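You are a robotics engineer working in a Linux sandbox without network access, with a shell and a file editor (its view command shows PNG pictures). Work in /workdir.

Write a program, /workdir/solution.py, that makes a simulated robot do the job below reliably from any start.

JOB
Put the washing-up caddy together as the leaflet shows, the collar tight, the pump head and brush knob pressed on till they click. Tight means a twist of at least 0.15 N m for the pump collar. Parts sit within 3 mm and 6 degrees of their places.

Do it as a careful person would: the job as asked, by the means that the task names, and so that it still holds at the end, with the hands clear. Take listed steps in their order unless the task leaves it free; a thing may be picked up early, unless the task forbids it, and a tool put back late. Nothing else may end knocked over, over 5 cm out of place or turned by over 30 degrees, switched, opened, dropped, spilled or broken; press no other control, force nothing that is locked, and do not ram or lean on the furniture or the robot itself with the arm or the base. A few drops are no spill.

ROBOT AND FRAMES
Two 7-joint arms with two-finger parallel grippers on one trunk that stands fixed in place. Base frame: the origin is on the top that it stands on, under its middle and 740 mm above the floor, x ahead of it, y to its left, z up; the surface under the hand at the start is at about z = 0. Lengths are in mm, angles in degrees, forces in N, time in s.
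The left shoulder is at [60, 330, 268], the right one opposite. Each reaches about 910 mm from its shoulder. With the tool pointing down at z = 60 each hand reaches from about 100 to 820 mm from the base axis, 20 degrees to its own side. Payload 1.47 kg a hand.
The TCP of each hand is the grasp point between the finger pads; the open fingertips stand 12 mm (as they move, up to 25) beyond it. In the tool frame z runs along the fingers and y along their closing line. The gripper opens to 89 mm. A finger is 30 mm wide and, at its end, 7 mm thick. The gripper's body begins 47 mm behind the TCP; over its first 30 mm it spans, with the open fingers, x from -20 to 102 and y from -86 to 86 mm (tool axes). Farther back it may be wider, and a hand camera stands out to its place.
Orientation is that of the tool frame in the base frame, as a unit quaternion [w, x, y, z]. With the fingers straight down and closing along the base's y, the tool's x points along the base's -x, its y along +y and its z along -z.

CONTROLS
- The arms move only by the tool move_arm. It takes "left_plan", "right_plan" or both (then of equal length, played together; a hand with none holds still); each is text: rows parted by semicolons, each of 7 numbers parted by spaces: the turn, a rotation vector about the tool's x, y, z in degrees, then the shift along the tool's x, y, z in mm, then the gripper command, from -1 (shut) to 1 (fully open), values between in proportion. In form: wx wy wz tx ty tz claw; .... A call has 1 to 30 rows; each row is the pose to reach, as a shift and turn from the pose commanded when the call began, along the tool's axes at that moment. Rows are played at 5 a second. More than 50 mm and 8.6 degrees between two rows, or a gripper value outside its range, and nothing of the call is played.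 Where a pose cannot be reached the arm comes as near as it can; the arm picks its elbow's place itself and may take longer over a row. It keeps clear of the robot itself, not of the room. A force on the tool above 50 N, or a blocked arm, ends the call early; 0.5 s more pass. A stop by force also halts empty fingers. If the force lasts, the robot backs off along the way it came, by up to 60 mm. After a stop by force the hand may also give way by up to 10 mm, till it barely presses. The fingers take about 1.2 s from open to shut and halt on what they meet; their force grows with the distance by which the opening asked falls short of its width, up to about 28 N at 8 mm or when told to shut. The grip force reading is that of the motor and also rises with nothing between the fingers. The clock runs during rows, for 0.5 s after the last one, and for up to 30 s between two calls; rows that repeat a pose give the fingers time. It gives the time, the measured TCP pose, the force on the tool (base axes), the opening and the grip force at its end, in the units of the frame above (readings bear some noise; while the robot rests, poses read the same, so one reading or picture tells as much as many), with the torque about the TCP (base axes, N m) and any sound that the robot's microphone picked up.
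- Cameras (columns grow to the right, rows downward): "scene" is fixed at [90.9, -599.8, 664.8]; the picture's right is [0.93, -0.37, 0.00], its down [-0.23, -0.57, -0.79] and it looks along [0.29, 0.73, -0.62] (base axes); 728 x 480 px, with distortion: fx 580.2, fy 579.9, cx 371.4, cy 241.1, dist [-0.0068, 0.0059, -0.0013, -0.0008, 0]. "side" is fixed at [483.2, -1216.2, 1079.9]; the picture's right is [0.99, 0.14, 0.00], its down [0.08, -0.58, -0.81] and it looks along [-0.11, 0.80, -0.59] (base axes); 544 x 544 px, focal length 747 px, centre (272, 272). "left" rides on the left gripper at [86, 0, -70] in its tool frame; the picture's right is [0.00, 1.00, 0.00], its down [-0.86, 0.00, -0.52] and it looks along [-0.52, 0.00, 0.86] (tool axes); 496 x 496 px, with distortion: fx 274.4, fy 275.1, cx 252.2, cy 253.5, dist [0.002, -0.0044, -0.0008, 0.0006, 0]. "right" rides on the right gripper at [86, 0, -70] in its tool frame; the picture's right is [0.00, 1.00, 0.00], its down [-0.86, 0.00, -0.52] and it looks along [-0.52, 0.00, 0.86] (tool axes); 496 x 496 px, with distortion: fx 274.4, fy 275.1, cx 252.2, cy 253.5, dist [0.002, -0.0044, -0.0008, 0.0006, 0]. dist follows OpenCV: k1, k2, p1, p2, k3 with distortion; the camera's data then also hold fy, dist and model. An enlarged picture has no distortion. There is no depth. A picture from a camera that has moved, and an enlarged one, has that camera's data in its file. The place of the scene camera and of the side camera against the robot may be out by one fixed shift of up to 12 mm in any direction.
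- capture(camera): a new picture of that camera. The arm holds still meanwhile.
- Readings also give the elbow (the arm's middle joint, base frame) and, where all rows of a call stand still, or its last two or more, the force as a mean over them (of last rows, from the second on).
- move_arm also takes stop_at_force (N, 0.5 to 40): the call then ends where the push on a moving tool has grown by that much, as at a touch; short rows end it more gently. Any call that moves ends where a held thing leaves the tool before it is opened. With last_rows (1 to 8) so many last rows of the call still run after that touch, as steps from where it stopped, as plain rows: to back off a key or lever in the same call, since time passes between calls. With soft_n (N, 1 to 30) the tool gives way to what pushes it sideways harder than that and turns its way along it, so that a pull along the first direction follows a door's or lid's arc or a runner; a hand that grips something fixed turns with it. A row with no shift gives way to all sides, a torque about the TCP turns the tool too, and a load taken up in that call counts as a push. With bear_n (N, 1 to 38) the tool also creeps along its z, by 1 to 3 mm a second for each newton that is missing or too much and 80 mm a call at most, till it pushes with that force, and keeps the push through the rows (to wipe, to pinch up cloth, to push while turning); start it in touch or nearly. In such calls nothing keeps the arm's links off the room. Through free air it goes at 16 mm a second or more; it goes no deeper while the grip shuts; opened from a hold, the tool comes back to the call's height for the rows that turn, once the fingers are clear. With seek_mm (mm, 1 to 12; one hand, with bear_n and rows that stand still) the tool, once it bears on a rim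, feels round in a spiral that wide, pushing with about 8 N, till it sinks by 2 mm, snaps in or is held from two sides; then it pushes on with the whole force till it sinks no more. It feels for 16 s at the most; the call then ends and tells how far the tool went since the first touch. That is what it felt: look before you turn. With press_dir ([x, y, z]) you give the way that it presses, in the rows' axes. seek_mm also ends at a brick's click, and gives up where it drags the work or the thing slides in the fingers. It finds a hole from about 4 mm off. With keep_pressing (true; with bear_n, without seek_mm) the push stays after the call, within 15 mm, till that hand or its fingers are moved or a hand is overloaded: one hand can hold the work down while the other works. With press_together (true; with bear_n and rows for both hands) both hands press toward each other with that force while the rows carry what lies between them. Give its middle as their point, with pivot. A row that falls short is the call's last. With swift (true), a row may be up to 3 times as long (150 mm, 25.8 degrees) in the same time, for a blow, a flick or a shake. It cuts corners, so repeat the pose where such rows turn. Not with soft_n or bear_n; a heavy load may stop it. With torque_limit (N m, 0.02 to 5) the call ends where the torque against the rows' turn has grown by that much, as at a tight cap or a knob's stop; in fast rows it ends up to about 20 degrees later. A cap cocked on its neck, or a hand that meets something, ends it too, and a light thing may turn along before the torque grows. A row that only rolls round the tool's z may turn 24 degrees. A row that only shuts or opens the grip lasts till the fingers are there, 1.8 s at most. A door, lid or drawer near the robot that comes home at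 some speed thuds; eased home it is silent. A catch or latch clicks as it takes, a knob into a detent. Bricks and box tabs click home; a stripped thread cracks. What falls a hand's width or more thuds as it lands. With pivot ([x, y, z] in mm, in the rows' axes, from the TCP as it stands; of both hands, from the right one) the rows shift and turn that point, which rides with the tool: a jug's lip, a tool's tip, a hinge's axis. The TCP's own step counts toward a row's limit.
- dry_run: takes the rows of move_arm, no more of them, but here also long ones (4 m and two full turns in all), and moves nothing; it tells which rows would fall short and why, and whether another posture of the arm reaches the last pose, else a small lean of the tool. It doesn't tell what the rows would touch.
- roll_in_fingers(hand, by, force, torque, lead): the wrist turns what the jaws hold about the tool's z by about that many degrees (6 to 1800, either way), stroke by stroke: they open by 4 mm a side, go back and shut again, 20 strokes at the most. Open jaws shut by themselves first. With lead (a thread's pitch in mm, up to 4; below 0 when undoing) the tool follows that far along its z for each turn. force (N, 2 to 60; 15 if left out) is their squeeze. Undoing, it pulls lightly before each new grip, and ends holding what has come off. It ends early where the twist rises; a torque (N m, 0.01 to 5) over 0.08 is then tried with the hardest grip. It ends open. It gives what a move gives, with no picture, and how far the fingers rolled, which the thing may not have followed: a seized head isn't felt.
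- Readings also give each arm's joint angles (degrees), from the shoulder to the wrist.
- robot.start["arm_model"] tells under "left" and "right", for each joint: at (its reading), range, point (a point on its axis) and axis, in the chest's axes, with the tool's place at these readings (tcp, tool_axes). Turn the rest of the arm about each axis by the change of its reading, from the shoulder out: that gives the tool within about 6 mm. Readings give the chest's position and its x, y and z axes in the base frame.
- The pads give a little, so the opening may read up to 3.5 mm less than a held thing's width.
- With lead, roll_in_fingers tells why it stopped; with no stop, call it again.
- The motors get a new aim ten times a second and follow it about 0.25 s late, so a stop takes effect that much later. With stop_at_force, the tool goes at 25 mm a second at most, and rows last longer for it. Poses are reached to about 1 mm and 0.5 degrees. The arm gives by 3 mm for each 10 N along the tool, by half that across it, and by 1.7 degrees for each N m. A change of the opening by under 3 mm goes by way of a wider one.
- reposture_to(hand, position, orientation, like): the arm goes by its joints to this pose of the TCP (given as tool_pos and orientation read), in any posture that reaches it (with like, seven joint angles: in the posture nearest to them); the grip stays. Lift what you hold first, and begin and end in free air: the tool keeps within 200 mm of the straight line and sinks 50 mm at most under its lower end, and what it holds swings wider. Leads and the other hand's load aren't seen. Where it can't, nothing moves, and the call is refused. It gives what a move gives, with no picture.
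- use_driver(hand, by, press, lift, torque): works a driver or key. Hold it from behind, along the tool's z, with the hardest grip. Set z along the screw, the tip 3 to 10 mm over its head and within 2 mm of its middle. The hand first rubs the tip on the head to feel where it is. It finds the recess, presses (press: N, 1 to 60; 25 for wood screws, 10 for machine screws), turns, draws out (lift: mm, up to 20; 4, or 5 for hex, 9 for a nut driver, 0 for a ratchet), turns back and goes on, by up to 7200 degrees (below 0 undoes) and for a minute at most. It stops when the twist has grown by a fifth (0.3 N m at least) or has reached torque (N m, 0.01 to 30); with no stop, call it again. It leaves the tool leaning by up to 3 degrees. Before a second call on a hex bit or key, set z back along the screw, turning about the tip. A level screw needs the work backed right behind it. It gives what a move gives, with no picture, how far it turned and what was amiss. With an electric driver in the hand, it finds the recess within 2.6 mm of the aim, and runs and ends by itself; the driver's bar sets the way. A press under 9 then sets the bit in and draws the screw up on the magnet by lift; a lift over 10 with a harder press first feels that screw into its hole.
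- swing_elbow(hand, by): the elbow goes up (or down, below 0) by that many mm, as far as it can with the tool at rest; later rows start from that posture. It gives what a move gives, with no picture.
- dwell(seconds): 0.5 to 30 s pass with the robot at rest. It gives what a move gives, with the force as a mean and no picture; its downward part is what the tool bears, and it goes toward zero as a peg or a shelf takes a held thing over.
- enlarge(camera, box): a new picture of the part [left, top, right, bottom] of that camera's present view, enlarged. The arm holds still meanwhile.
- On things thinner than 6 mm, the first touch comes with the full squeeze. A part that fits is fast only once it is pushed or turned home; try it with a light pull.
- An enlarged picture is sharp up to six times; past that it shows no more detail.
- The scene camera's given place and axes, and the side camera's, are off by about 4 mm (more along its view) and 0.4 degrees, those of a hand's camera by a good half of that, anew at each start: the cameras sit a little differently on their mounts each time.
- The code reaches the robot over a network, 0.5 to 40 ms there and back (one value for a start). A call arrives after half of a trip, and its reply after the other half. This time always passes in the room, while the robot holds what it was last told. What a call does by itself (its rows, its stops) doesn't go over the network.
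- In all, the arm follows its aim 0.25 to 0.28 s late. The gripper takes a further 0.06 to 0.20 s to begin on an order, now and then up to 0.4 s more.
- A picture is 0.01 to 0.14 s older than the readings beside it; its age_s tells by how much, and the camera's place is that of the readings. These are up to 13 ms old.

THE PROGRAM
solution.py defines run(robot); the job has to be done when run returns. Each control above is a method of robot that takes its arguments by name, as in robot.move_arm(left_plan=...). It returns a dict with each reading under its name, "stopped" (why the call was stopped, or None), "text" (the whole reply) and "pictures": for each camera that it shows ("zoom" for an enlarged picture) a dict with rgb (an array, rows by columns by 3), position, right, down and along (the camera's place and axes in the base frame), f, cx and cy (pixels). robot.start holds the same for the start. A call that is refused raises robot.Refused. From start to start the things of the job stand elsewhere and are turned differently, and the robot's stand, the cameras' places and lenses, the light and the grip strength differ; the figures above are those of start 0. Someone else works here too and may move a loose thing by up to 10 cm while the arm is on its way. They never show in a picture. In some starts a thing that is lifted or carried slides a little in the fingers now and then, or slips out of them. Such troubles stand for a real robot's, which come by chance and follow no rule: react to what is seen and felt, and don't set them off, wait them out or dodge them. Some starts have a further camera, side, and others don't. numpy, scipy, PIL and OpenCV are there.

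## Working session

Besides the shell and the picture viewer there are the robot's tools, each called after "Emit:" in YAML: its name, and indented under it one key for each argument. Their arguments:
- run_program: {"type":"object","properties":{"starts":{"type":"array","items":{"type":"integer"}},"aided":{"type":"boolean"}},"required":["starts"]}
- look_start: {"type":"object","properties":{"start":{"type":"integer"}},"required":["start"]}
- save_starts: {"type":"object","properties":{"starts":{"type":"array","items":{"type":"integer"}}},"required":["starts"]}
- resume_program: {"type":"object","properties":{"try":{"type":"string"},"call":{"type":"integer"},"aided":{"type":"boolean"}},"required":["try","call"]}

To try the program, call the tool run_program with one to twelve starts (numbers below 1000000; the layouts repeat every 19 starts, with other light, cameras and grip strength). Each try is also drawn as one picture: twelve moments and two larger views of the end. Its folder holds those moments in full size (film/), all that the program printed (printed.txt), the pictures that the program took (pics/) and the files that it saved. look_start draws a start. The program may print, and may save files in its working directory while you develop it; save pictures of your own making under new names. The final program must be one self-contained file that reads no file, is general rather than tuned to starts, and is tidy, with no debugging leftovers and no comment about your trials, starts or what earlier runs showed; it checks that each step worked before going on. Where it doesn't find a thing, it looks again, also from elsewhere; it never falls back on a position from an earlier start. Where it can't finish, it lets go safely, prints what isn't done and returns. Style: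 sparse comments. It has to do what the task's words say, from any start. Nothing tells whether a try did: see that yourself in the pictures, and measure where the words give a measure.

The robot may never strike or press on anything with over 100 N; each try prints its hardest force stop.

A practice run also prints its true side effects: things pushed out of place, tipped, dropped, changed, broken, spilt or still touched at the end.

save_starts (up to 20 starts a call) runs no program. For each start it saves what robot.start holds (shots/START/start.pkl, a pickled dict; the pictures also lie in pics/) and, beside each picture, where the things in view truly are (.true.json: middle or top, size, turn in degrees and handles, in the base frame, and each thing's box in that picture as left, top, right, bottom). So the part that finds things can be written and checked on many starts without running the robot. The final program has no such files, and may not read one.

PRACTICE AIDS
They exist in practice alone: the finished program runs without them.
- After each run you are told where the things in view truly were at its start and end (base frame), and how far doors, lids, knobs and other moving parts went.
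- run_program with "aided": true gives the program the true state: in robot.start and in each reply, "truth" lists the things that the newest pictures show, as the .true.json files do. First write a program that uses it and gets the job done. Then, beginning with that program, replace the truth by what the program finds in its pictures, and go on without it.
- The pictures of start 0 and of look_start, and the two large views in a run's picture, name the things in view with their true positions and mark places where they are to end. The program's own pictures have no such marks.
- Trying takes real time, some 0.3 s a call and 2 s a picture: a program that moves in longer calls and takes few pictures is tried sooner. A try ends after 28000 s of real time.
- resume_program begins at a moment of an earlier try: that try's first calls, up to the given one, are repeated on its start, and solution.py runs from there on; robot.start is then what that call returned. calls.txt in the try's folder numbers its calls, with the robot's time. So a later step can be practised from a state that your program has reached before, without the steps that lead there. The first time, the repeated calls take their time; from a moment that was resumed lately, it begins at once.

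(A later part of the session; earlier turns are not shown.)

```bash
cd /workdir; cat src/10_geom.py src/20_kin.py src/25_solid.py src/30_mesh.py
```

```text
import collections
import functools
import itertools

import cv2
import numpy as np
from scipy import ndimage
from scipy.optimize import least_squares
from scipy.sparse.csgraph import dijkstra
from scipy.spatial.transform import Rotation

X, Y, Z = np.eye(3)
HANDS = ('left', 'right')


# ---------------------------------------------------------------- geometry

def dot(a, b):
    return np.einsum('...i,...i', a, b)


def cross(a, b):
    a, b = np.asarray(a), np.asarray(b)
    return a[..., [1, 2, 0]] * b[..., [2, 0, 1]] - a[..., [2, 0, 1]] * b[..., [1, 2, 0]]


def length(v):
    return np.sqrt(dot(v, v))


def unit(v):
    v = np.asarray(v, float)
    return v / (length(v)[..., None] + 1e-12)


def rot(axis, degrees):
    """Rotation matrices about one axis, for one angle or an array of them."""
    a = np.radians(np.asarray(degrees, float))[..., None, None]
    k = cross(np.eye(3), unit(axis))
    return np.eye(3) + np.sin(a) * k + (1 - np.cos(a)) * (k @ k)


def rotvec(R):
    return Rotation.from_matrix(R).as_rotvec(degrees=True)


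def from_rotvec(w):
    return Rotation.from_rotvec(w, degrees=True).as_matrix()


def pose(p=(0, 0, 0), R=np.eye(3)):
    p, R = np.asarray(p, float), np.asarray(R, float)
    T = np.zeros(np.broadcast_shapes(p.shape[:-1], R.shape[:-2]) + (4, 4))
    T[..., :3, :3], T[..., :3, 3], T[..., 3, 3] = R, p, 1
    return T


def turn(axis, degrees):
    return pose(R=rot(axis, degrees))


def inv(T):
    R = np.swapaxes(T[..., :3, :3], -1, -2)
    return pose(-(R @ T[..., :3, 3:])[..., 0], R)


def apply(T, points):
    return np.asarray(points, float) @ np.swapaxes(T[..., :3, :3], -1, -2) + (
        T[..., None, :3, 3] if T.ndim > 2 else T[:3, 3])


def shifted(T, v):
    return pose(T[..., :3, 3] + v, T[..., :3, :3])


def angle(a, b):
    return np.degrees(np.arccos(np.clip(np.sum(unit(a) * unit(b), -1), -1, 1)))


def wrap(degrees, period=360):
    return (degrees + period / 2) % period - period / 2


def heading(v):
    return np.degrees(np.arctan2(v[1], v[0]))


def align(a, b):
    """The smallest rotation that takes direction a to direction b."""
    axis = cross(a, b)
    if length(axis) < 1e-9:
        axis = cross(a, [0.6, 0.64, 0.48])
    return rot(axis, angle(a, b))


def gap(A, B):
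    """Distance and angle between two poses."""
    return length(A[:3, 3] - B[:3, 3]), length(rotvec(A[:3, :3].T @ B[:3, :3]))


def between(A, B, s):
    return pose(A[:3, 3] + s * (B[:3, 3] - A[:3, 3]), A[:3, :3] @ from_rotvec(s * rotvec(A[:3, :3].T @ B[:3, :3])))


def about(point, R):
    """Turns about a point."""
    return pose(point - R @ point, R)


def lattice(*axes):
    return np.stack(np.meshgrid(*axes, indexing='ij'), -1).reshape(-1, len(axes))


def steps(half, step):
    return np.arange(-int(half / step), int(half / step) + 1) * step


def orthonormal(R):
    u, _, vt = np.linalg.svd(R)
    return u @ vt


DOWN = np.diag([-1.0, 1.0, -1.0])
CAMERA = pose([85.8, 0, -70.6], from_rotvec([-24.4, -24.4, 87.6]))


# ---------------------------------------------------------------- kinematics

def swing(axis, a, b):
    """The turn about axis that brings a nearest to b."""
    along = (a @ axis) * (b @ axis)
    return np.degrees(np.arctan2(cross(a, b) @ axis, np.sum(a * b, -1) - along))


def swing_twice(u, v, a, b, sign):
    """Turns about the square axes u and v (v first) that take a to b, and where they exist."""
    a, b = unit(a), unit(b)
    rest = 1 - (b @ u) ** 2 - (a @ v) ** 2
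    c = (b @ u)[..., None] * u + (a @ v)[..., None] * v + (sign * np.sqrt(np.abs(rest)))[..., None] * cross(u, v)
    return swing(u, c, b), swing(v, a, c), rest > 0


class Chain:
    """One arm as seven screw axes in the base frame."""

    def __init__(self, model, chest):
        self.zero = np.array(model['at'], float)
        self.low, self.high = np.array(model['range'], float).T
        self.points = apply(chest, model['point'])
        self.axes = unit(np.array(model['axis']) @ chest[:3, :3].T)
        self.tool = chest @ pose(model['tcp'], orthonormal(np.array(model['tool_axes']).T))
        self.shoulder, self.elbow, self.wrist = self.points[[1, 3, 5]]

    def joint(self, i, change):
        return about(self.points[i], rot(self.axes[i], change))

    def links(self, q):
        change = np.asarray(q, float) - self.zero
        return list(itertools.accumulate((self.joint(i, change[..., i]) for i in range(7)), np.matmul))

    def forward(self, q):
        return self.links(q)[-1] @ self.tool

    def jacobian(self, q):
        links = self.links(q)
        tip = (links[-1] @ self.tool)[..., :3, 3]
        axes = np.stack([T[..., :3, :3] @ a for T, a in zip(links, self.axes)], -2)
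        points = np.stack([T[..., :3, :3] @ p + T[..., :3, 3] for T, p in zip(links, self.points)], -2)
        shift = np.radians(cross(axes, tip[..., None, :] - points))
        return np.swapaxes(np.concatenate([shift, axes], -1), -1, -2)

    def postures(self, T, step=5.0):
        """All postures that reach T, sampled along the last joint."""
        last = np.repeat(np.arange(self.low[6] + 2, self.high[6], step) - self.zero[6], 4)
        wrist_sign, shoulder_sign = np.resize([1, -1], len(last)), np.resize([1, 1, -1, -1], len(last))
        A = T @ inv(self.tool) @ self.joint(6, -last)
        reach = length(apply(A, [self.wrist])[:, 0] - self.shoulder)
        axis = self.axes[3]
        upper, fore = self.shoulder - self.elbow, self.wrist - self.elbow
        cos = (upper @ upper + fore @ fore - reach ** 2) / (2 * length(upper) * length(fore))
        now = swing(axis, upper, fore)
        d4 = np.sign(now) * np.degrees(np.arccos(np.clip(cos, -1, 1))) - now
        a = apply(inv(A), [self.shoulder])[:, 0] - self.wrist
        b = apply(self.joint(3, -d4), [self.shoulder])[:, 0] - self.wrist
        d5, d6, ok = swing_twice(self.axes[4], self.axes[5], a, b, wrist_sign)
        R = A[:, :3, :3] @ np.swapaxes(rot(axis, d4) @ rot(self.axes[4], d5) @ rot(self.axes[5], d6), 1, 2)
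        d1, d2, ok2 = swing_twice(self.axes[0], self.axes[1], np.tile(self.axes[2], (len(last), 1)),
                                  R @ self.axes[2], shoulder_sign)
        R = np.swapaxes(rot(self.axes[0], d1) @ rot(self.axes[1], d2), 1, 2) @ R
        d3 = swing(self.axes[2], axis, R @ axis)
        middle = (self.low + self.high) / 2
        q = middle + wrap(np.stack([d1, d2, d3, d4, d5, d6, last], 1) + self.zero - middle)
        return q[ok & ok2 & (np.abs(cos) < 1) & (self.margin(q) > 0)]

    def margin(self, q):
        return np.minimum(q - self.low, self.high - q).min(-1)

    def follow(self, q, T, steps=4):
        """The postures that the least joint motion leads to when the tool goes straight to T."""
        q = np.array(q, float)
        for left in list(range(steps, 0, -1)) + [1]:
            now = self.forward(q)
            error = np.concatenate([(T - now)[..., :3, 3], rotvec((T @ inv(now))[..., :3, :3])], -1) / left
            J = self.jacobian(q)
            Jt = np.swapaxes(J, -1, -2)
            q = q + (Jt @ np.linalg.solve(J @ Jt + 1e-3 * np.eye(6), error[..., None]))[..., 0]
        return q


# ---------------------------------------------------------------- collision shapes

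class Solids:
    """Convex pieces, each a box swept by a disc in its xy plane and by a ball."""

    def __init__(self, frames=np.zeros((0, 4, 4)), sizes=()):
        self.frames, self.sizes = np.asarray(frames, float), np.reshape(sizes, (-1, 5)).astype(float)
        self.half = self.sizes[:, :3] + self.sizes[:, 3:4] * [1, 1, 0] + self.sizes[:, 4:]

    def __add__(self, other):
        lead = np.broadcast_shapes(self.frames.shape[:-3], other.frames.shape[:-3])
        frames = [np.broadcast_to(s.frames, lead + s.frames.shape[-3:]) for s in (self, other)]
        return Solids(np.concatenate(frames, -3), np.vstack([self.sizes, other.sizes]))

    def at(self, T):
        return Solids(T[..., None, :, :] @ self.frames, self.sizes)

    def grown(self, by):
        return Solids(self.frames, self.sizes + [0, 0, 0, 0, by])

    def clearance(self, other, limit=40.0):
        """A lower bound of the distance to the other solids, for each placing of these."""
        lead = self.frames.shape[:-3]
        if not self.frames.size or not other.frames.size:
            return np.full(lead, float(limit))
        mine = self.frames.reshape(-1, len(self.sizes), 4, 4)
        local = np.moveaxis(apply(inv(other.frames), mine[..., :3, 3].reshape(-1, 3)), 0, 1)
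        far = length(np.maximum(np.abs(local) - other.half, 0)).reshape(len(mine), -1, len(other.sizes))
        k, i, j = np.nonzero(far < length(self.half)[:, None] + limit)
        result = np.full(len(mine), float(limit))
        np.minimum.at(result, k, separation(inv(other.frames)[j] @ mine[k, i], self.sizes[i], other.sizes[j]))
        return result.reshape(lead)

    def hides(self, eye, points):
        """Which of the points are out of sight from eye; the camera's own housing does not count."""
        back = inv(self.frames)
        start = apply(back, [eye])
        run = apply(back, points) - start + 1e-9
        a, b = (-self.half[:, None] - start) / run, (self.half[:, None] - start) / run
        enter = np.maximum(np.minimum(a, b).max(2), 30 / length(points - eye))
        leave = np.minimum(np.maximum(a, b).min(2), 1)
        i, j = np.nonzero(enter < leave)
        share = enter[i, j, None] + (leave - enter)[i, j, None] * np.linspace(0, 1, 7)
        out = np.maximum(np.abs(start[i] + share[..., None] * run[i, j, None]) - self.sizes[i, None, :3], 0)
        across = np.maximum(np.hypot(out[..., 0], out[..., 1]) - self.sizes[i, 3:4], 0)
        hidden = np.zeros(len(points), bool)
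        hidden[j[(np.hypot(across, out[..., 2]) <= self.sizes[i, 4:] + 1e-6).any(1)]] = True
        return hidden


def separation(T, a, b):
    """The widest gap along a few axes between pieces a, placed at T, and pieces b at the origin."""
    R, p = T[:, :3, :3], T[:, :3, 3]
    own = np.swapaxes(R, 1, 2)
    near = p
    for _ in range(3):
        far = np.clip(near, -b[:, :3], b[:, :3])
        near = p + np.einsum('nij,nj->ni', R, np.clip(np.einsum('nij,nj->ni', own, far - p), -a[:, :3], a[:, :3]))
    link = near - far
    round_a = link - own[:, 2] * np.sum(link * own[:, 2], 1, keepdims=True)
    axes = unit(np.concatenate([own, np.broadcast_to(np.eye(3), own.shape),
                                cross(own[:, :, None], np.eye(3)).reshape(-1, 9, 3),
                                np.stack([link, link * [1, 1, 0], round_a], 1)], 1) + 1e-9)
    width = 0
    for n, size in ((np.abs(axes @ R), a), (np.abs(axes), b)):
        width = width + (n @ size[:, :3, None])[..., 0] + np.hypot(n[..., 0], n[..., 1]) * size[:, 3:4] + size[:, 4:]
    return (np.abs(axes @ p[..., None])[..., 0] - width).max(1)


def box(low, high, corner=0.0):
    half = np.abs(np.subtract(high, low)) / 2
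    return Solids([pose(np.add(low, high) / 2)], [*(half - [corner, corner, 0]), corner, 0])


def drum(radius, low, high):
    return box([-radius, -radius, low], [radius, radius, high], radius)


def rod(a, b, radius):
    run = np.subtract(b, a)
    return Solids([pose(np.add(a, b) / 2, align(Z, run))], [0, 0, length(run) / 2, 0, radius])


def joined(solids):
    return sum(solids, Solids())


def tip_reach(opening):
    """How far the fingertips stand beyond the TCP."""
    return np.sqrt(55 ** 2 - (opening / 2 - 9) ** 2) - 30


@functools.lru_cache(None)
def finger_solids(opening):
    y, tip = opening / 2, tip_reach(opening)
    one = box([-15, y, tip - 42], [15, y + 7, tip]) + box([-10, y + 1, tip - 45], [10, y + 13, tip - 6])
    return one + one.at(turn(Z, 180))


@functools.lru_cache(None)
def palm_solids(opening):
    y, tip = opening / 2, tip_reach(opening)
    links = (box([-16, y + 3, tip - 56], [16, y + 20, tip - 36]) + box([-14, y - 2, -75], [14, y + 33, tip - 50])
             + box([-10, 30, -100], [10, 54 + 0.74 * y, -40 - 0.35 * y]))
    return (links + links.at(turn(Z, 180)) + box([-21, -45, -100], [28, 45, -46], 8)
            + box([-37, -51, -152], [38, 51, -90], 22) + box([-57, -18, -119], [-30, 18, -78])
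            + box([-15, -15, -30], [15, 15, 0]).at(CAMERA) + rod([90, 0, -85], [37, 0, -120], 9)
            + box([-39, -54, -182], [39, 54, -150], 30))


def hand_solids(opening):
    return finger_solids(round(opening)) + palm_solids(round(opening))


def link_solids(chain):
    """Solids for the links that follow some of the joints, as they stand at the chain's zero."""
    point, axis = chain.points, chain.axes
    fore, down = axis[4] * np.sign(axis[4] @ (point[5] - point[3])), chain.tool[:3, 2]
    return {1: rod(point[1] - 60 * axis[1], point[1] + 60 * axis[1], 60) + rod(point[1], point[2], 62),
            3: rod(point[3] - 55 * axis[3], point[3] + 55 * axis[3], 62) + rod(point[3], point[5] - 240 * fore, 60),
            4: rod(point[5] - 260 * fore, point[5] - 150 * fore, 48)
            + rod(point[5] - 150 * fore - 15 * axis[5], point[5] - 55 * axis[5], 46)
            + rod(point[5] - 55 * axis[5], point[5] + 10 * axis[5], 44),
            5: rod(point[6] - 65 * down, point[6] - 110 * down, 42) + rod(point[5], point[6] - 90 * down, 42)}


# ---------------------------------------------------------------- shapes

def loft(rings, bottom=True, top=True):
    """Triangles through rings of equally many points, listed from bottom to top, anticlockwise."""
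    rings = np.asarray(rings, float)
    n, m = rings.shape[:2]
    i, j = np.meshgrid(np.arange(n - 1), np.arange(m), indexing='ij')
    a, b = (i * m + j).ravel(), (i * m + (j + 1) % m).ravel()
    k = np.arange(1, m - 1)
    faces = [np.stack([a, b, b + m], 1), np.stack([a, b + m, a + m], 1)]
    faces += bottom * [np.stack([0 * k, k + 1, k], 1)] + top * [np.stack([0 * k, k, k + 1], 1) + (n - 1) * m]
    return rings.reshape(-1, 3)[np.concatenate(faces)]


def lathe(profile, closed=True, sides=24):
    a = np.arange(sides) * 2 * np.pi / sides
    k = 2 / (1 + np.cos(np.pi / sides))
    return loft([np.stack([k * r * np.cos(a), k * r * np.sin(a), z + 0 * a], 1) for r, z in profile], closed, closed)


def outline(half_x, half_y, corner, z):
    a = np.radians([0, 30, 60, 90]) if corner else np.zeros(1)
    return np.concatenate([np.stack([sx * (half_x - corner) + corner * np.cos(a + k * np.pi / 2),
                                     sy * (half_y - corner) + corner * np.sin(a + k * np.pi / 2), z + 0 * a], 1)
                           for k, (sx, sy) in enumerate([(1, 1), (-1, 1), (-1, -1), (1, -1)])])


def block(low, high, corner=0.0, edge=0.0, top=True):
    """A box with rounded upright edges (corner) and rounded top and bottom edges (edge)."""
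    middle, half = np.add(low, high) / 2, np.subtract(high, low) / 2
    a = np.radians([0, 30, 60, 90]) if edge else np.zeros(1)
    levels = list(zip(edge * (1 - np.sin(a)), half[2] - edge * (1 - np.cos(a))))
    levels = [(inset, -z) for inset, z in levels] + levels[::-1]
    return middle + loft([outline(half[0] - inset, half[1] - inset, corner and max(corner - inset, 0.05), z)
                          for inset, z in levels], top=top)


def tube(path, radius, sides=12):
    """A round bar along a path in the yz plane."""
    path = np.asarray(path, float)
    legs = unit(np.diff(path, axis=0))
    across = cross(unit(np.vstack([legs[:1], legs]) + np.vstack([legs, legs[-1:]])), X)
    a = np.arange(sides)[:, None] * 2 * np.pi / sides
    return loft([p + radius * (np.cos(a) * X + np.sin(a) * n) for p, n in zip(path, across)])


class Mesh:
    """Triangles, and the edges among them that show in a picture: creases and outlines."""

    def __init__(self, *pieces, marks=(), crease=40):
        triangles = np.concatenate(pieces)
        self.vertices, faces = np.unique(np.round(triangles.reshape(-1, 3), 4), axis=0, return_inverse=True)
        self.faces = faces.reshape(-1, 3)
        self.normals = unit(cross(triangles[:, 1] - triangles[:, 0], triangles[:, 2] - triangles[:, 0]))
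        self.planes = dot(self.normals, triangles[:, 0])
        pairs = np.sort(self.faces[:, [[0, 1], [1, 2], [2, 0]]].reshape(-1, 2), 1)
        order = np.lexsort(pairs.T)
        same = np.flatnonzero((pairs[order[1:]] == pairs[order[:-1]]).all(1))
        sides = np.stack([order[same], order[same + 1]], 1) // 3
        bend = angle(self.normals[sides[:, 0]], self.normals[sides[:, 1]])
        self.edges = self.vertices[pairs[order[same]][bend > 1]]
        self.sides, self.sharp = sides[bend > 1], bend[bend > 1] > crease
        self.marks = np.concatenate([np.stack([m, np.roll(m, -1, 0)], 1) for m in marks] or [np.zeros((0, 2, 3))])
        self.middle = (self.vertices.min(0) + self.vertices.max(0)) / 2
        self.radius = length(self.vertices - self.middle).max()

    def facing(self, eye):
        return self.normals @ eye > self.planes

    def hides(self, eye, points, slack=0.4):
        """Which of the points lie behind this shape, seen from eye."""
        front = self.facing(eye)
        corners = (self.vertices - eye)[self.faces[front]]
        walls = unit(cross(corners[:, [1, 2, 0]], corners)).astype(np.float32)
        ways = unit(points - eye)
        inside = ways.astype(np.float32) @ walls.transpose(1, 2, 0) > -1e-6
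        i, j = np.nonzero(inside[0] & inside[1] & inside[2])
        normals = self.normals[front][j]
        under = self.planes[front][j] - dot(points[i], normals)
        hidden = np.zeros(len(points), bool)
        hidden[i[under > slack * np.maximum(-dot(ways[i], normals), 0.25)]] = True
        return hidden

    def contour(self, eye, count):
        """Up to count visible edge points, and their directions."""
        front = self.facing(eye)[self.sides]
        rim = front[:, 0] != front[:, 1]
        shown = rim | self.sharp & front[:, 0]
        edges = np.concatenate([self.edges[shown], self.marks])
        runs = edges[:, 1] - edges[:, 0]
        lengths = length(cross(runs, unit(edges[:, 0] - eye))) + 1e-9
        ends = np.cumsum(lengths)
        at = (np.arange(count) + 0.5) * ends[-1] / count
        k = np.searchsorted(ends, at)
        points = edges[k, 1] - runs[k] * ((ends[k] - at) / lengths[k])[:, None]
        seen = ~self.hides(eye, points)
        return points[seen], unit(runs[k][seen])
```

```bash
cd /workdir; cat src/40_things.py src/50_vision.py
```

```text
# ---------------------------------------------------------------- things

class Thing:
    """A rigid thing, with z up from its foot.

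    period: the turn about z after which it looks the same, 0 if it is round.
    tint: its colour against the table's, as in View.tinted; mark: where that shows, if not at its middle.
    rests: the directions that may point up when it lies still, each with how deep it then sits in its support.
    """

    def __init__(self, name, mesh, solids, period=360, tint=None, mark=None, rests=((Z, 0),)):
        self.name, self.mesh, self.solids, self.period, self.rests = name, mesh, solids, period, rests
        self.tint, self.mark = tint, mesh.middle if mark is None else mark
        self.pose, self.sure = None, False

    @property
    def middle(self):
        return apply(self.pose, self.mesh.middle)

    @property
    def twins(self):
        return turn(Z, np.arange(0, 360, self.period or 15))

    def nearest_twin(self, T, like):
        R = T[:3, :3].T @ like[:3, :3]
        spin = np.degrees(np.arctan2(R[1, 0] - R[0, 1], R[0, 0] + R[1, 1]))
        return T @ turn(Z, spin - wrap(spin, self.period) if self.period else spin)


class Part(Thing):
    """A thing to be fitted.

    seat: where it belongs, in the base's frame. parent: what it goes into or onto.
    entry: how far it goes in; snug: how much of that is a close fit, if not all.
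    holds: lines on it that the pads may take between them, as (width, one end, other end, closing directions).
    """

    def __init__(self, *shape, seat, parent, entry, holds, snug=None, clicks=False, **looks):
        super().__init__(*shape, **looks)
        self.seat, self.parent, self.entry, self.holds, self.clicks = seat, parent, entry, holds, clicks
        self.snug, self.fitted = snug or entry, False


TEAL, AMBER = (-0.38, -0.32, 0.13, -1.2, 1.0), (0.4, 0.42, 0.36, -1.4, 0.6)
BLACK, BRIGHT = (-0.18, -0.28, 0.13, -3.0, -0.1), (-0.18, -0.27, 0.13, -0.7, 2.0)
CLOTHS = (0.54, -0.22, 0.16, -2.0, 1.0), (-0.01, 0.6, 0.2, -2.0, 1.0)
ROW = -9.3
THREAD = 8.5


def slab(half_x, half_y, low, high, at=(0, 0)):
    return [at[0] - half_x, at[1] - half_y, low], [at[0] + half_x, at[1] + half_y, high]


def make_base():
    pieces, solids = [block(*slab(117.5, 52, 0, 35), 2, 2, top=False)], Solids()
    for x, half_x, half_y, floor, low, high in ((-80, 26.65, 26.65, 11, -117.5, -47), (0, 41.9, 30.9, 28, -47, 47),
                                                (80, 25.75, 25.75, 23, 47, 117.5)):
        rim = outline((high - low) / 2, 52, 0, 35) + (low + high) / 2 * X
        pieces.append(loft([np.clip(rim, [-115.5, -50, 0], [115.5, 50, 35])]
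                           + [outline(half_x, half_y, 0, z) + [x, ROW, 0] for z in (35, floor)], bottom=False))
        solids += (box([low, -52, 0], [high, 52, floor]) + box([low, -52, 0], [x - half_x, 52, 35])
                   + box([x + half_x, -52, 0], [high, 52, 35]) + box([low, -52, 0], [high, ROW - half_y, 35])
                   + box([low, ROW + half_y, 0], [high, 52, 35]))
    holes = [rot(Z, np.arange(0, 360, 30)) @ [3.2, 0, 35] + [x, 37.7, 0] for x in (-35, 95)]
    return Thing('base', Mesh(*pieces, marks=holes), solids, tint=TEAL)


def make_fixtures():
    easel = np.array([[0, -96, 0], [0, 96, 0], [0, 60, 265]])
    face = box([-210, 0, 0], [210, 30, length(easel[2] - easel[0])]).at(pose(easel[0], align(Z, easel[2] - easel[0])))
    leaflet = Thing('leaflet', Mesh(loft([easel - 210 * X, easel + 210 * X])),
                    face + box([-210, -60, 0], [210, 96, 60]) + box([-210, -10, 0], [210, 96, 145])
                    + box([-210, 60, 0], [210, 96, 265]))
    card, stand, thick = slab(85, 110, 0, 14), slab(19, 19, 14, 48, (40, 55.5)), slab(85, 110, 0, 24)
    return (make_base(), leaflet, Thing('pump packing', Mesh(block(*card), block(*stand)), box(*card) + box(*stand)),
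            Thing('rail packing', Mesh(block(*thick)), box(*thick), period=180))


def make_parts(base):
    """The parts in the leaflet's order."""
    body = slab(25.7, 25.7, 0, 82)
    neck = lathe([(11.8, 82), (11.8, 96), (9.1, 96), (8.3, 94.5), (8.3, 82.5)])
    bottle = Part('bottle', Mesh(block(*body, 2.8, 2.8), neck), box(*body, 2.8) + drum(12, 82, 96),
                  period=90, tint=AMBER, rests=[(Z, 0), (X, 0)], seat=pose([-80, ROW, 11]), parent=base, entry=24,
                  holds=[(51.4, 52 * Z, 79 * Z, [Y]), (51.4, 25 * Z, 52 * Z, [Y])])

    profile = [(2.6, 0), (2.6, 54.7), (7.4, 62.4), (7.4, 86), (11, 86), (11, 88.6), (6.05, 88.6), (6.05, 104),
               (3.45, 104), (3.45, 111), (2.3, 112.5)]
    pump = Part('pump', Mesh(lathe(profile)), drum(2.6, 0, 55) + drum(7.4, 55, 86) + drum(11, 86, 88.6)
                + drum(6.05, 88.6, 104) + drum(3.45, 104, 112.5),
                period=0, tint=BLACK, mark=100 * Z, rests=[(Z, 30), ((1, 0, 0.1), 0)], seat=pose([-80, ROW, 21]),
                parent=bottle, entry=86, holds=[(12.1, 90 * Z, 104 * Z, [Y]), (14.8, 63 * Z, 84 * Z, [Y])])

    profile = [(6.76, 15), (12.5, 15), (12.5, 1), (13.5, 0), (16.1, 0), (16.1, 17), (6.76, 17), (6.76, 15)]
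    collar = Part('collar', Mesh(lathe(profile, closed=False)), drum(16.1, 0, 17),
                  period=0, tint=BLACK, rests=[(Z, 0), (-Z, 0), (X, 0)], seat=pose([-80, ROW, 103]), parent=pump,
                  entry=31, snug=8, holds=[(32.2, 0 * Z, 17 * Z, [Y])])

    profile = [(3.7, 8), (3.7, 1), (4.9, 0), (8.45, 0), (8.45, 8.8), (11, 11.9), (11, 20.8), (8.9, 23)]
    spout, around = ([9, -3.1, 14.9], [29.7, 3.1, 19.8]), rot(Z, np.arange(0, 360, 30)) @ Y
    head = Part('pump head', Mesh(lathe(profile), block(*spout)), drum(8.45, 0, 10) + drum(11, 10, 23) + box(*spout),
                tint=BLACK, mark=12 * Z, rests=[(Z, 0), (-Z, 0), ((-0.26, 1, 0), 0), ((-0.26, -1, 0), 0)],
                seat=pose([-80, ROW, 124.5]), parent=pump, entry=9, clicks=True,
                holds=[(22, 11.9 * Z, 20.8 * Z, around), (16.9, 0 * Z, 8.8 * Z, around)])

    fins = [([-32.5, -23.8, x - 1.3], [-1, 23.8, x + 1.3], 5.5) for x in (-34, 0, 34)]
    runners = [slab(41, 2.7, 0, 4.8, (0, y)) for y in (-27.3, 27.3)]
    grate = Part('grate', Mesh(*[block(*fin) @ rot(Y, 90).T for fin in fins], *[block(*runner) for runner in runners]),
                 joined([box(*fin).at(turn(Y, 90)) for fin in fins] + [box(*runner) for runner in runners]),
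                 period=180, tint=BRIGHT, rests=[(Z, 0), (-Z, 0), ((0, 1, 0.26), 0), ((1, 0, 0.25), 0)],
                 seat=pose([0, ROW, 28]), parent=base, entry=7,
                 holds=[(2.6, 12 * Z, 32 * Z, [X]), (70.6, 12 * Z, 32 * Z, [X])])

    profile = [(25, 0), (22.6, 18), (23.5, 18), (23.5, 28.7), (22.3, 31), (5.95, 31), (5.95, 38.4), (4.9, 40)]
    brush = Part('brush head', Mesh(lathe(profile)),
                 drum(25, 0, 6) + drum(24.2, 6, 11) + drum(23.5, 11, 31) + drum(6, 31, 40),
                 period=0, rests=[(Z, 0), ((1, 0, 0.05), 0), ((0.5, 0, -1), 0), (-Z, 0)], seat=pose([80, ROW, 23]),
                 parent=base, entry=12, holds=[(47, 18 * Z, 29 * Z, [Y])])

    profile = [(13, 0), (13, 8), (11, 12), (18, 17.1), (18, 28.1), (13.9, 34.2), (6, 37)]
    knob = Part('knob', Mesh(lathe(profile), crease=60), drum(13, 0, 11) + drum(18, 11, 32) + drum(14, 32, 37),
                period=0, rests=[(Z, 0), ((1, 0, 0.3), 0), (-Z, 0)], seat=pose([80, ROW, 54]), parent=brush, entry=9,
                clicks=True, holds=[(36, 17 * Z, 28 * Z, [Y])])

    half = np.array([65 * Y] + [[0, 51.4, 109.1] + rot(X, a) @ Y * 13.6 for a in range(0, 91, 18)])
    bar = np.array([[0, -12, 122.7], [0, 12, 122.7]])
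    rail = Part('rail', Mesh(tube(np.vstack([half, half[::-1] * [1, -1, 1]]), 3)),
                rod(*bar * [1, 5, 1], 3) + rod([0, 65, 3], [0, 65, 120], 3) + rod([0, -65, 3], [0, -65, 120], 3),
                period=180, rests=[(Z, 20), (X, 0)], seat=pose([30, 37.7, 15], rot(Z, 90)), parent=base, entry=20,
                holds=[(6, *bar, rot(Y, np.arange(-90, 91, 30)) @ X), (6, [0, 65, 60], [0, 65, 84], [Y, -Y])])
    return [bottle, pump, collar, head, grate, brush, knob, rail]


# ---------------------------------------------------------------- pictures

CHANNELS = np.array([[0.33, 0.33, 0.33], [1.2, -1.2, 0], [0, 1.2, -1.2]], np.float32)


def sample(image, pixels, border=cv2.BORDER_CONSTANT):
    return cv2.remap(image, pixels.astype(np.float32), None, cv2.INTER_LINEAR, borderMode=border)


def octave(pixels):
    return 2 ** (round(2 * np.log2(max(pixels, 1))) / 2)


class View:
    """A picture from a hand's camera, and the parts of the robot that stood in its way."""

    def __init__(self, picture, arm, blinds):
        self.rgb, self.f, self.centre = picture['rgb'], picture['f'], np.array([picture['cx'], picture['cy']])
        self.given = pose(picture['position'], orthonormal(np.transpose([picture[k] for k in ('right', 'down', 'along')])))
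        self.arm, self.blinds = arm, blinds

    @property
    def pose(self):
        return self.arm.offset @ self.given @ self.arm.mount

    @property
    def eye(self):
        return self.pose[:3, 3]

    def project(self, points):
        T = self.pose
        seen = (points - T[:3, 3]) @ T[:3, :3]
        return seen[..., :2] / np.maximum(seen[..., 2:], 1) * self.f + self.centre, seen[..., 2]

    def normals(self, points, directions):
        along = unit(self.project(points + 0.01 * directions)[0] - self.project(points)[0])
        return along[:, ::-1] * [1, -1]

    def frames(self, points, margin=2):
        pixels, depth = self.project(points)
        return (depth > 30) & (pixels > margin).all(-1) & (pixels < np.array(self.rgb.shape[1::-1]) - 1 - margin).all(-1)

    def shows(self, points, others):
        """Which of the points are in the picture and hidden neither by the robot nor by the other things."""
        shown = self.frames(points)
        if shown.any():
            shown[shown] = ~self.blinds.hides(self.eye, points[shown])
        for other in others:
            eye, local = apply(inv(other.pose), self.eye), apply(inv(other.pose), points)
            near = shown & (length(cross(unit(local - eye), other.mesh.middle - eye)) < other.mesh.radius)
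            if near.any():
                shown[near] = ~other.mesh.hides(eye, local[near])
        return shown

    def contour(self, thing, T, count, others):
        points, directions = thing.mesh.contour(apply(inv(T), self.eye), count)
        shown = self.shows(apply(T, points), others)
        return points[shown], directions[shown]

    @functools.lru_cache(24)
    def smooth(self, pixels):
        return cv2.GaussianBlur(self.rgb.astype(np.float32), (0, 0), 0.6 * pixels)

    @functools.lru_cache(60)
    def grain(self, pixels):
        """Edges within that distance, as the cosine and sine of twice their normal's angle; and a plane of ones."""
        fine = max(1.0, pixels / 2)
        image = np.log(self.smooth(fine) + 20) @ CHANNELS.T
        dx, dy = (cv2.Sobel(image, -1, *way, scale=fine / 4) for way in ((1, 0), (0, 1)))
        tensor = np.dstack([(dx * dx - dy * dy).sum(2), 2 * (dx * dy).sum(2), (dx * dx + dy * dy).sum(2)])
        tensor = cv2.GaussianBlur(tensor, (0, 0), 0.7 * pixels)
        tensor[..., :2] /= tensor[..., 2:] + 0.09 ** 2
        tensor[..., 2] = 1
        return tensor

    def colours(self):
        logs = np.log(self.smooth(1.5) + 4)
        return np.dstack([logs[..., 0] - logs[..., 1], logs[..., 1] - logs[..., 2], logs.mean(2)])

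    @functools.lru_cache(40)
    def tinted(self, tint):
        """How many pixels away the tint is: log red/green, log green/blue, their spread, least and most log brightness."""
        colours = self.colours() - self.arm.table_colour
        near = length(colours[..., :2] - tint[:2]) < tint[2]
        near &= (colours[..., 2] > tint[3]) & (colours[..., 2] < tint[4])
        return cv2.distanceTransform(1 - near.astype(np.uint8), cv2.DIST_L2, 3)

    def edges(self, points, directions, reach):
        """The picture's edges within reach of these: their pixels, normals and weights."""
        pixels, depth = self.project(points)
        normals = self.normals(points, directions)
        span = reach * self.f / np.median(depth)
        step = max(0.7, span / 8)
        count = max(3, int(np.ceil(span / step))) + 1
        across = np.arange(-count - 1, count + 2)
        along = np.array([-1.5, 0, 1.5]) * max(step, 1)
        grid = (pixels[:, None, None] + normals[:, None, None] * (across * step)[:, None, None]
                + (normals[:, ::-1] * [1, -1])[:, None, None] * along[:, None])
        profile = sample(self.smooth(octave(step)), grid.reshape(len(points), -1, 2), cv2.BORDER_REPLICATE)
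        profile = profile.reshape(len(points), -1, 3, 3).mean(2)
        slope = length((profile[:, 2:] - profile[:, :-2]) @ CHANNELS.T) / (profile.mean((1, 2))[:, None] + 25)
        a, b, c = slope[:, :-2], slope[:, 1:-1], slope[:, 2:]
        peak = (b >= a) & (b > c)
        offset = across[2:-2] + np.where(peak, 0.5 * (a - c) / np.minimum(a - 2 * b + c, -1e-9), 0)
        strength = peak * b / (b + 0.12)
        best = np.arange(len(points)), np.argmax(strength * np.exp(-0.5 * (offset / (0.6 * count)) ** 2), 1)
        return pixels + normals * (offset[best] * step)[:, None], normals, strength[best]


def doubled(normals):
    return np.stack([normals[:, 0] ** 2 - normals[:, 1] ** 2, 2 * normals[:, 0] * normals[:, 1]], 1)


# ---------------------------------------------------------------- fitting shapes to pictures

FREE = np.diag(1 / np.array([8, 8, 8, 15, 15, 15]) ** 2)
RESTING = np.diag(1 / np.array([8, 8, 0.05, 0.1, 0.1, 15]) ** 2)


def refine(thing, T, views, others, stiffness=FREE, reach=3.0):
    """The pose near T at which the thing's edges lie best on the pictures' edges."""
    middle = apply(T, thing.mesh.middle)
    start, change = T, np.zeros(6)
    for now in np.maximum(reach * np.array([1, 0.8, 0.6, 0.45, 0.3, 0.2, 0.15]), 0.6):
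        rows = []
        for view in views:
            points, directions = view.contour(thing, T, 160, others)
            if len(points) < 5:
                continue
            points, directions = apply(T, points), directions @ T[:3, :3].T
            found, normals, weight = view.edges(points, directions, now)
            pixels, depth = view.project(points)
            push = np.c_[normals, -np.sum(normals * (pixels - view.centre), 1) / view.f] @ view.pose[:3, :3].T
            rows.append(np.c_[push, np.radians(cross(points - middle, push)),
                              np.sum((found - pixels) * normals, 1) * depth / view.f, weight,
                              np.maximum(now / 5, 0.5 * depth / view.f)])
        if not rows:
            break
        rows = np.vstack(rows)
        J, (miss, weight, noise) = rows[:, :6], rows[:, 6:].T
        trust = weight / (4 * noise) ** 2
        for _ in range(4):
            step = np.linalg.solve(J.T @ (J * trust[:, None]) + stiffness, J.T @ (trust * miss) - stiffness @ change)
            trust = weight / ((4 * noise) ** 2 + 16 * (miss - J @ step) ** 2)
        change = change + step
        T = pose(middle + change[:3], from_rotvec(change[3:])) @ shifted(start, -middle)
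    return T


def agreement(thing, T, views, others):
    """How well the thing's edges at T show in the pictures, from 0 to 1."""
    total = count = 0
    for view in views:
        points, directions = view.contour(thing, T, 120, others)
        if len(points):
            points, directions = apply(T, points), directions @ T[:3, :3].T
            pixels, depth = view.project(points)
            grain = sample(view.grain(octave(0.6 * view.f / np.median(depth))), pixels[None])[0]
            total += np.sum(grain[:, :2] * doubled(view.normals(points, directions)))
            count += len(points)
    return total / (count + 10)


def match(thing, views, shapes, spots, step, others):
    """A rough agreement for each of the poses (shapes), shifted to each of the spots, which lie near each other."""
    sums = np.zeros((len(shapes), len(spots), 2), np.float32)
    centre = spots.mean(0)
    middles = spots + apply(shapes[0], thing.mesh.middle)
    close, small = np.ptp(spots, axis=0).max() < 12 * step, thing.mesh.radius < 70
    for view in views:
        scale = view.f / max(np.median(view.project(middles)[1]), 100)
        if small and not close:
            shown = view.shows(middles, others)
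        else:
            shown = view.frames(middles, -(1.0 if close else 0.3) * thing.mesh.radius * scale)
        if not shown.any():
            continue
        grain, camera = view.grain(octave(0.6 * step * scale)), view.pose
        lens = np.array([[view.f, 0, view.centre[0]], [0, view.f, view.centre[1]], Z]) @ camera[:3, :3].T
        shifts = (lens @ (spots[shown] - centre).T).astype(np.float32)
        for k, T in enumerate(shifted(shapes, centre)):
            if close:
                points, directions = view.contour(thing, T, 60 if small else 120, others)
            else:
                points, directions = thing.mesh.contour(apply(inv(T), camera[:3, 3]), 44 if small else 70)
            if not len(points):
                continue
            points, directions = apply(T, points), directions @ T[:3, :3].T
            u, v, w = shifts[:, :, None] + (lens @ (points - camera[:3, 3]).T).astype(np.float32)[:, None]
            found = cv2.remap(grain, u / np.abs(w), v / np.abs(w), cv2.INTER_NEAREST)
            weights = np.zeros((len(points), 3, 2), np.float32)
            weights[:, :2, 0], weights[:, 2, 1] = doubled(view.normals(points, directions)), 1
            sums[k, shown] += found.reshape(len(found), -1) @ weights.reshape(-1, 2)
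    return sums[..., 0] / (sums[..., 1] + 25)


def best_fits(thing, views, others, guesses, stiffness, reach, count):
    """Refines the best few of the scored poses, unlike ones and four a place at most; gives them scored anew."""
    chosen, corners = [], thing.mesh.vertices[::7]
    for _, T in sorted(guesses, key=lambda guess: -guess[0]):
        apart = [np.abs(apply(thing.nearest_twin(other, T) - T, corners)).max() for other in chosen]
        beside = sum(length(apply(other - T, thing.mesh.middle)) < thing.mesh.radius for other in chosen)
        if min(apart, default=np.inf) > 2 * reach and beside < 4:
            chosen.append(T)
            if len(chosen) == count:
                break
    fits = [refine(thing, T, views, others, stiffness, reach) for T in chosen]
    return sorted([(agreement(thing, T, views, others), T) for T in fits], key=lambda fit: -fit[0])


def peaks(scores, shapes, spots, count=30):
    flat = np.argsort(scores, axis=None)[-count:]
    return [(scores[k, i], shifted(shapes[k], spots[i])) for k, i in zip(*np.unravel_index(flat, scores.shape))]


def track(thing, T, views, others, offsets, step, turns=(np.eye(4),), stiffness=FREE):
    """The score and pose of a thing that is near T, give or take the offsets and turns."""
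    shapes = np.array(turns) @ T
    guesses = peaks(match(thing, views, shapes, offsets, step, others), shapes, offsets, 200)
    return best_fits(thing, views, others, [(1, T)] + guesses, stiffness, 1.2 * step, 4)[0]


def calibrate(arms, base, views, others):
    """Corrects the hand cameras' places so that their pictures of the base agree; gives the mean miss that is left."""
    start, sightings = base.pose, []
    for view in views:
        score, T = track(base, start, [view], others, lattice(*3 * [steps(7, 1.75)]), 1.75)
        if score > 0.35:
            points, directions = view.contour(base, T, 400, others)
            sightings.append((view, points, *view.edges(apply(T, points), directions @ T[:3, :3].T, 0.5)))
    if any(sum(seen[0].arm is arm for seen in sightings) < 2 for arm in arms):
        return np.inf
    spread = np.r_[50, 50, 50, np.tile([2, 2, 4, 0.4, 0.4, 0.4, 0.6, 0.6, 0.6, 0.05, 0.05, 0.05], len(arms))]

    def misses(x):
        base.pose = start @ pose([x[0], x[1], 0], rot(Z, x[2]))
        for arm, (shift, twist, offset, lean) in zip(arms, x[3:].reshape(-1, 4, 3)):
            arm.mount = pose(shift, from_rotvec(twist))
            arm.offset = shifted(about(start[:3, 3], from_rotvec(lean)), offset)
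        parts = []
        for view, points, found, normals, weight in sightings:
            pixels, depth = view.project(apply(base.pose, points))
            parts.append(dot(found - pixels, normals) * depth / view.f * weight)
        return np.concatenate(parts)

    def residuals(x, trust):
        return np.r_[misses(x) * trust, x / spread]

    x, trust = np.zeros(len(spread)), 1.0
    for noise in (1.0, 0.3, 0.2):
        x = least_squares(residuals, x, x_scale=spread, args=(trust,), max_nfev=6).x
        trust = 1 / np.hypot(noise, misses(x)) / 4
    return np.abs(misses(x)).mean()
```

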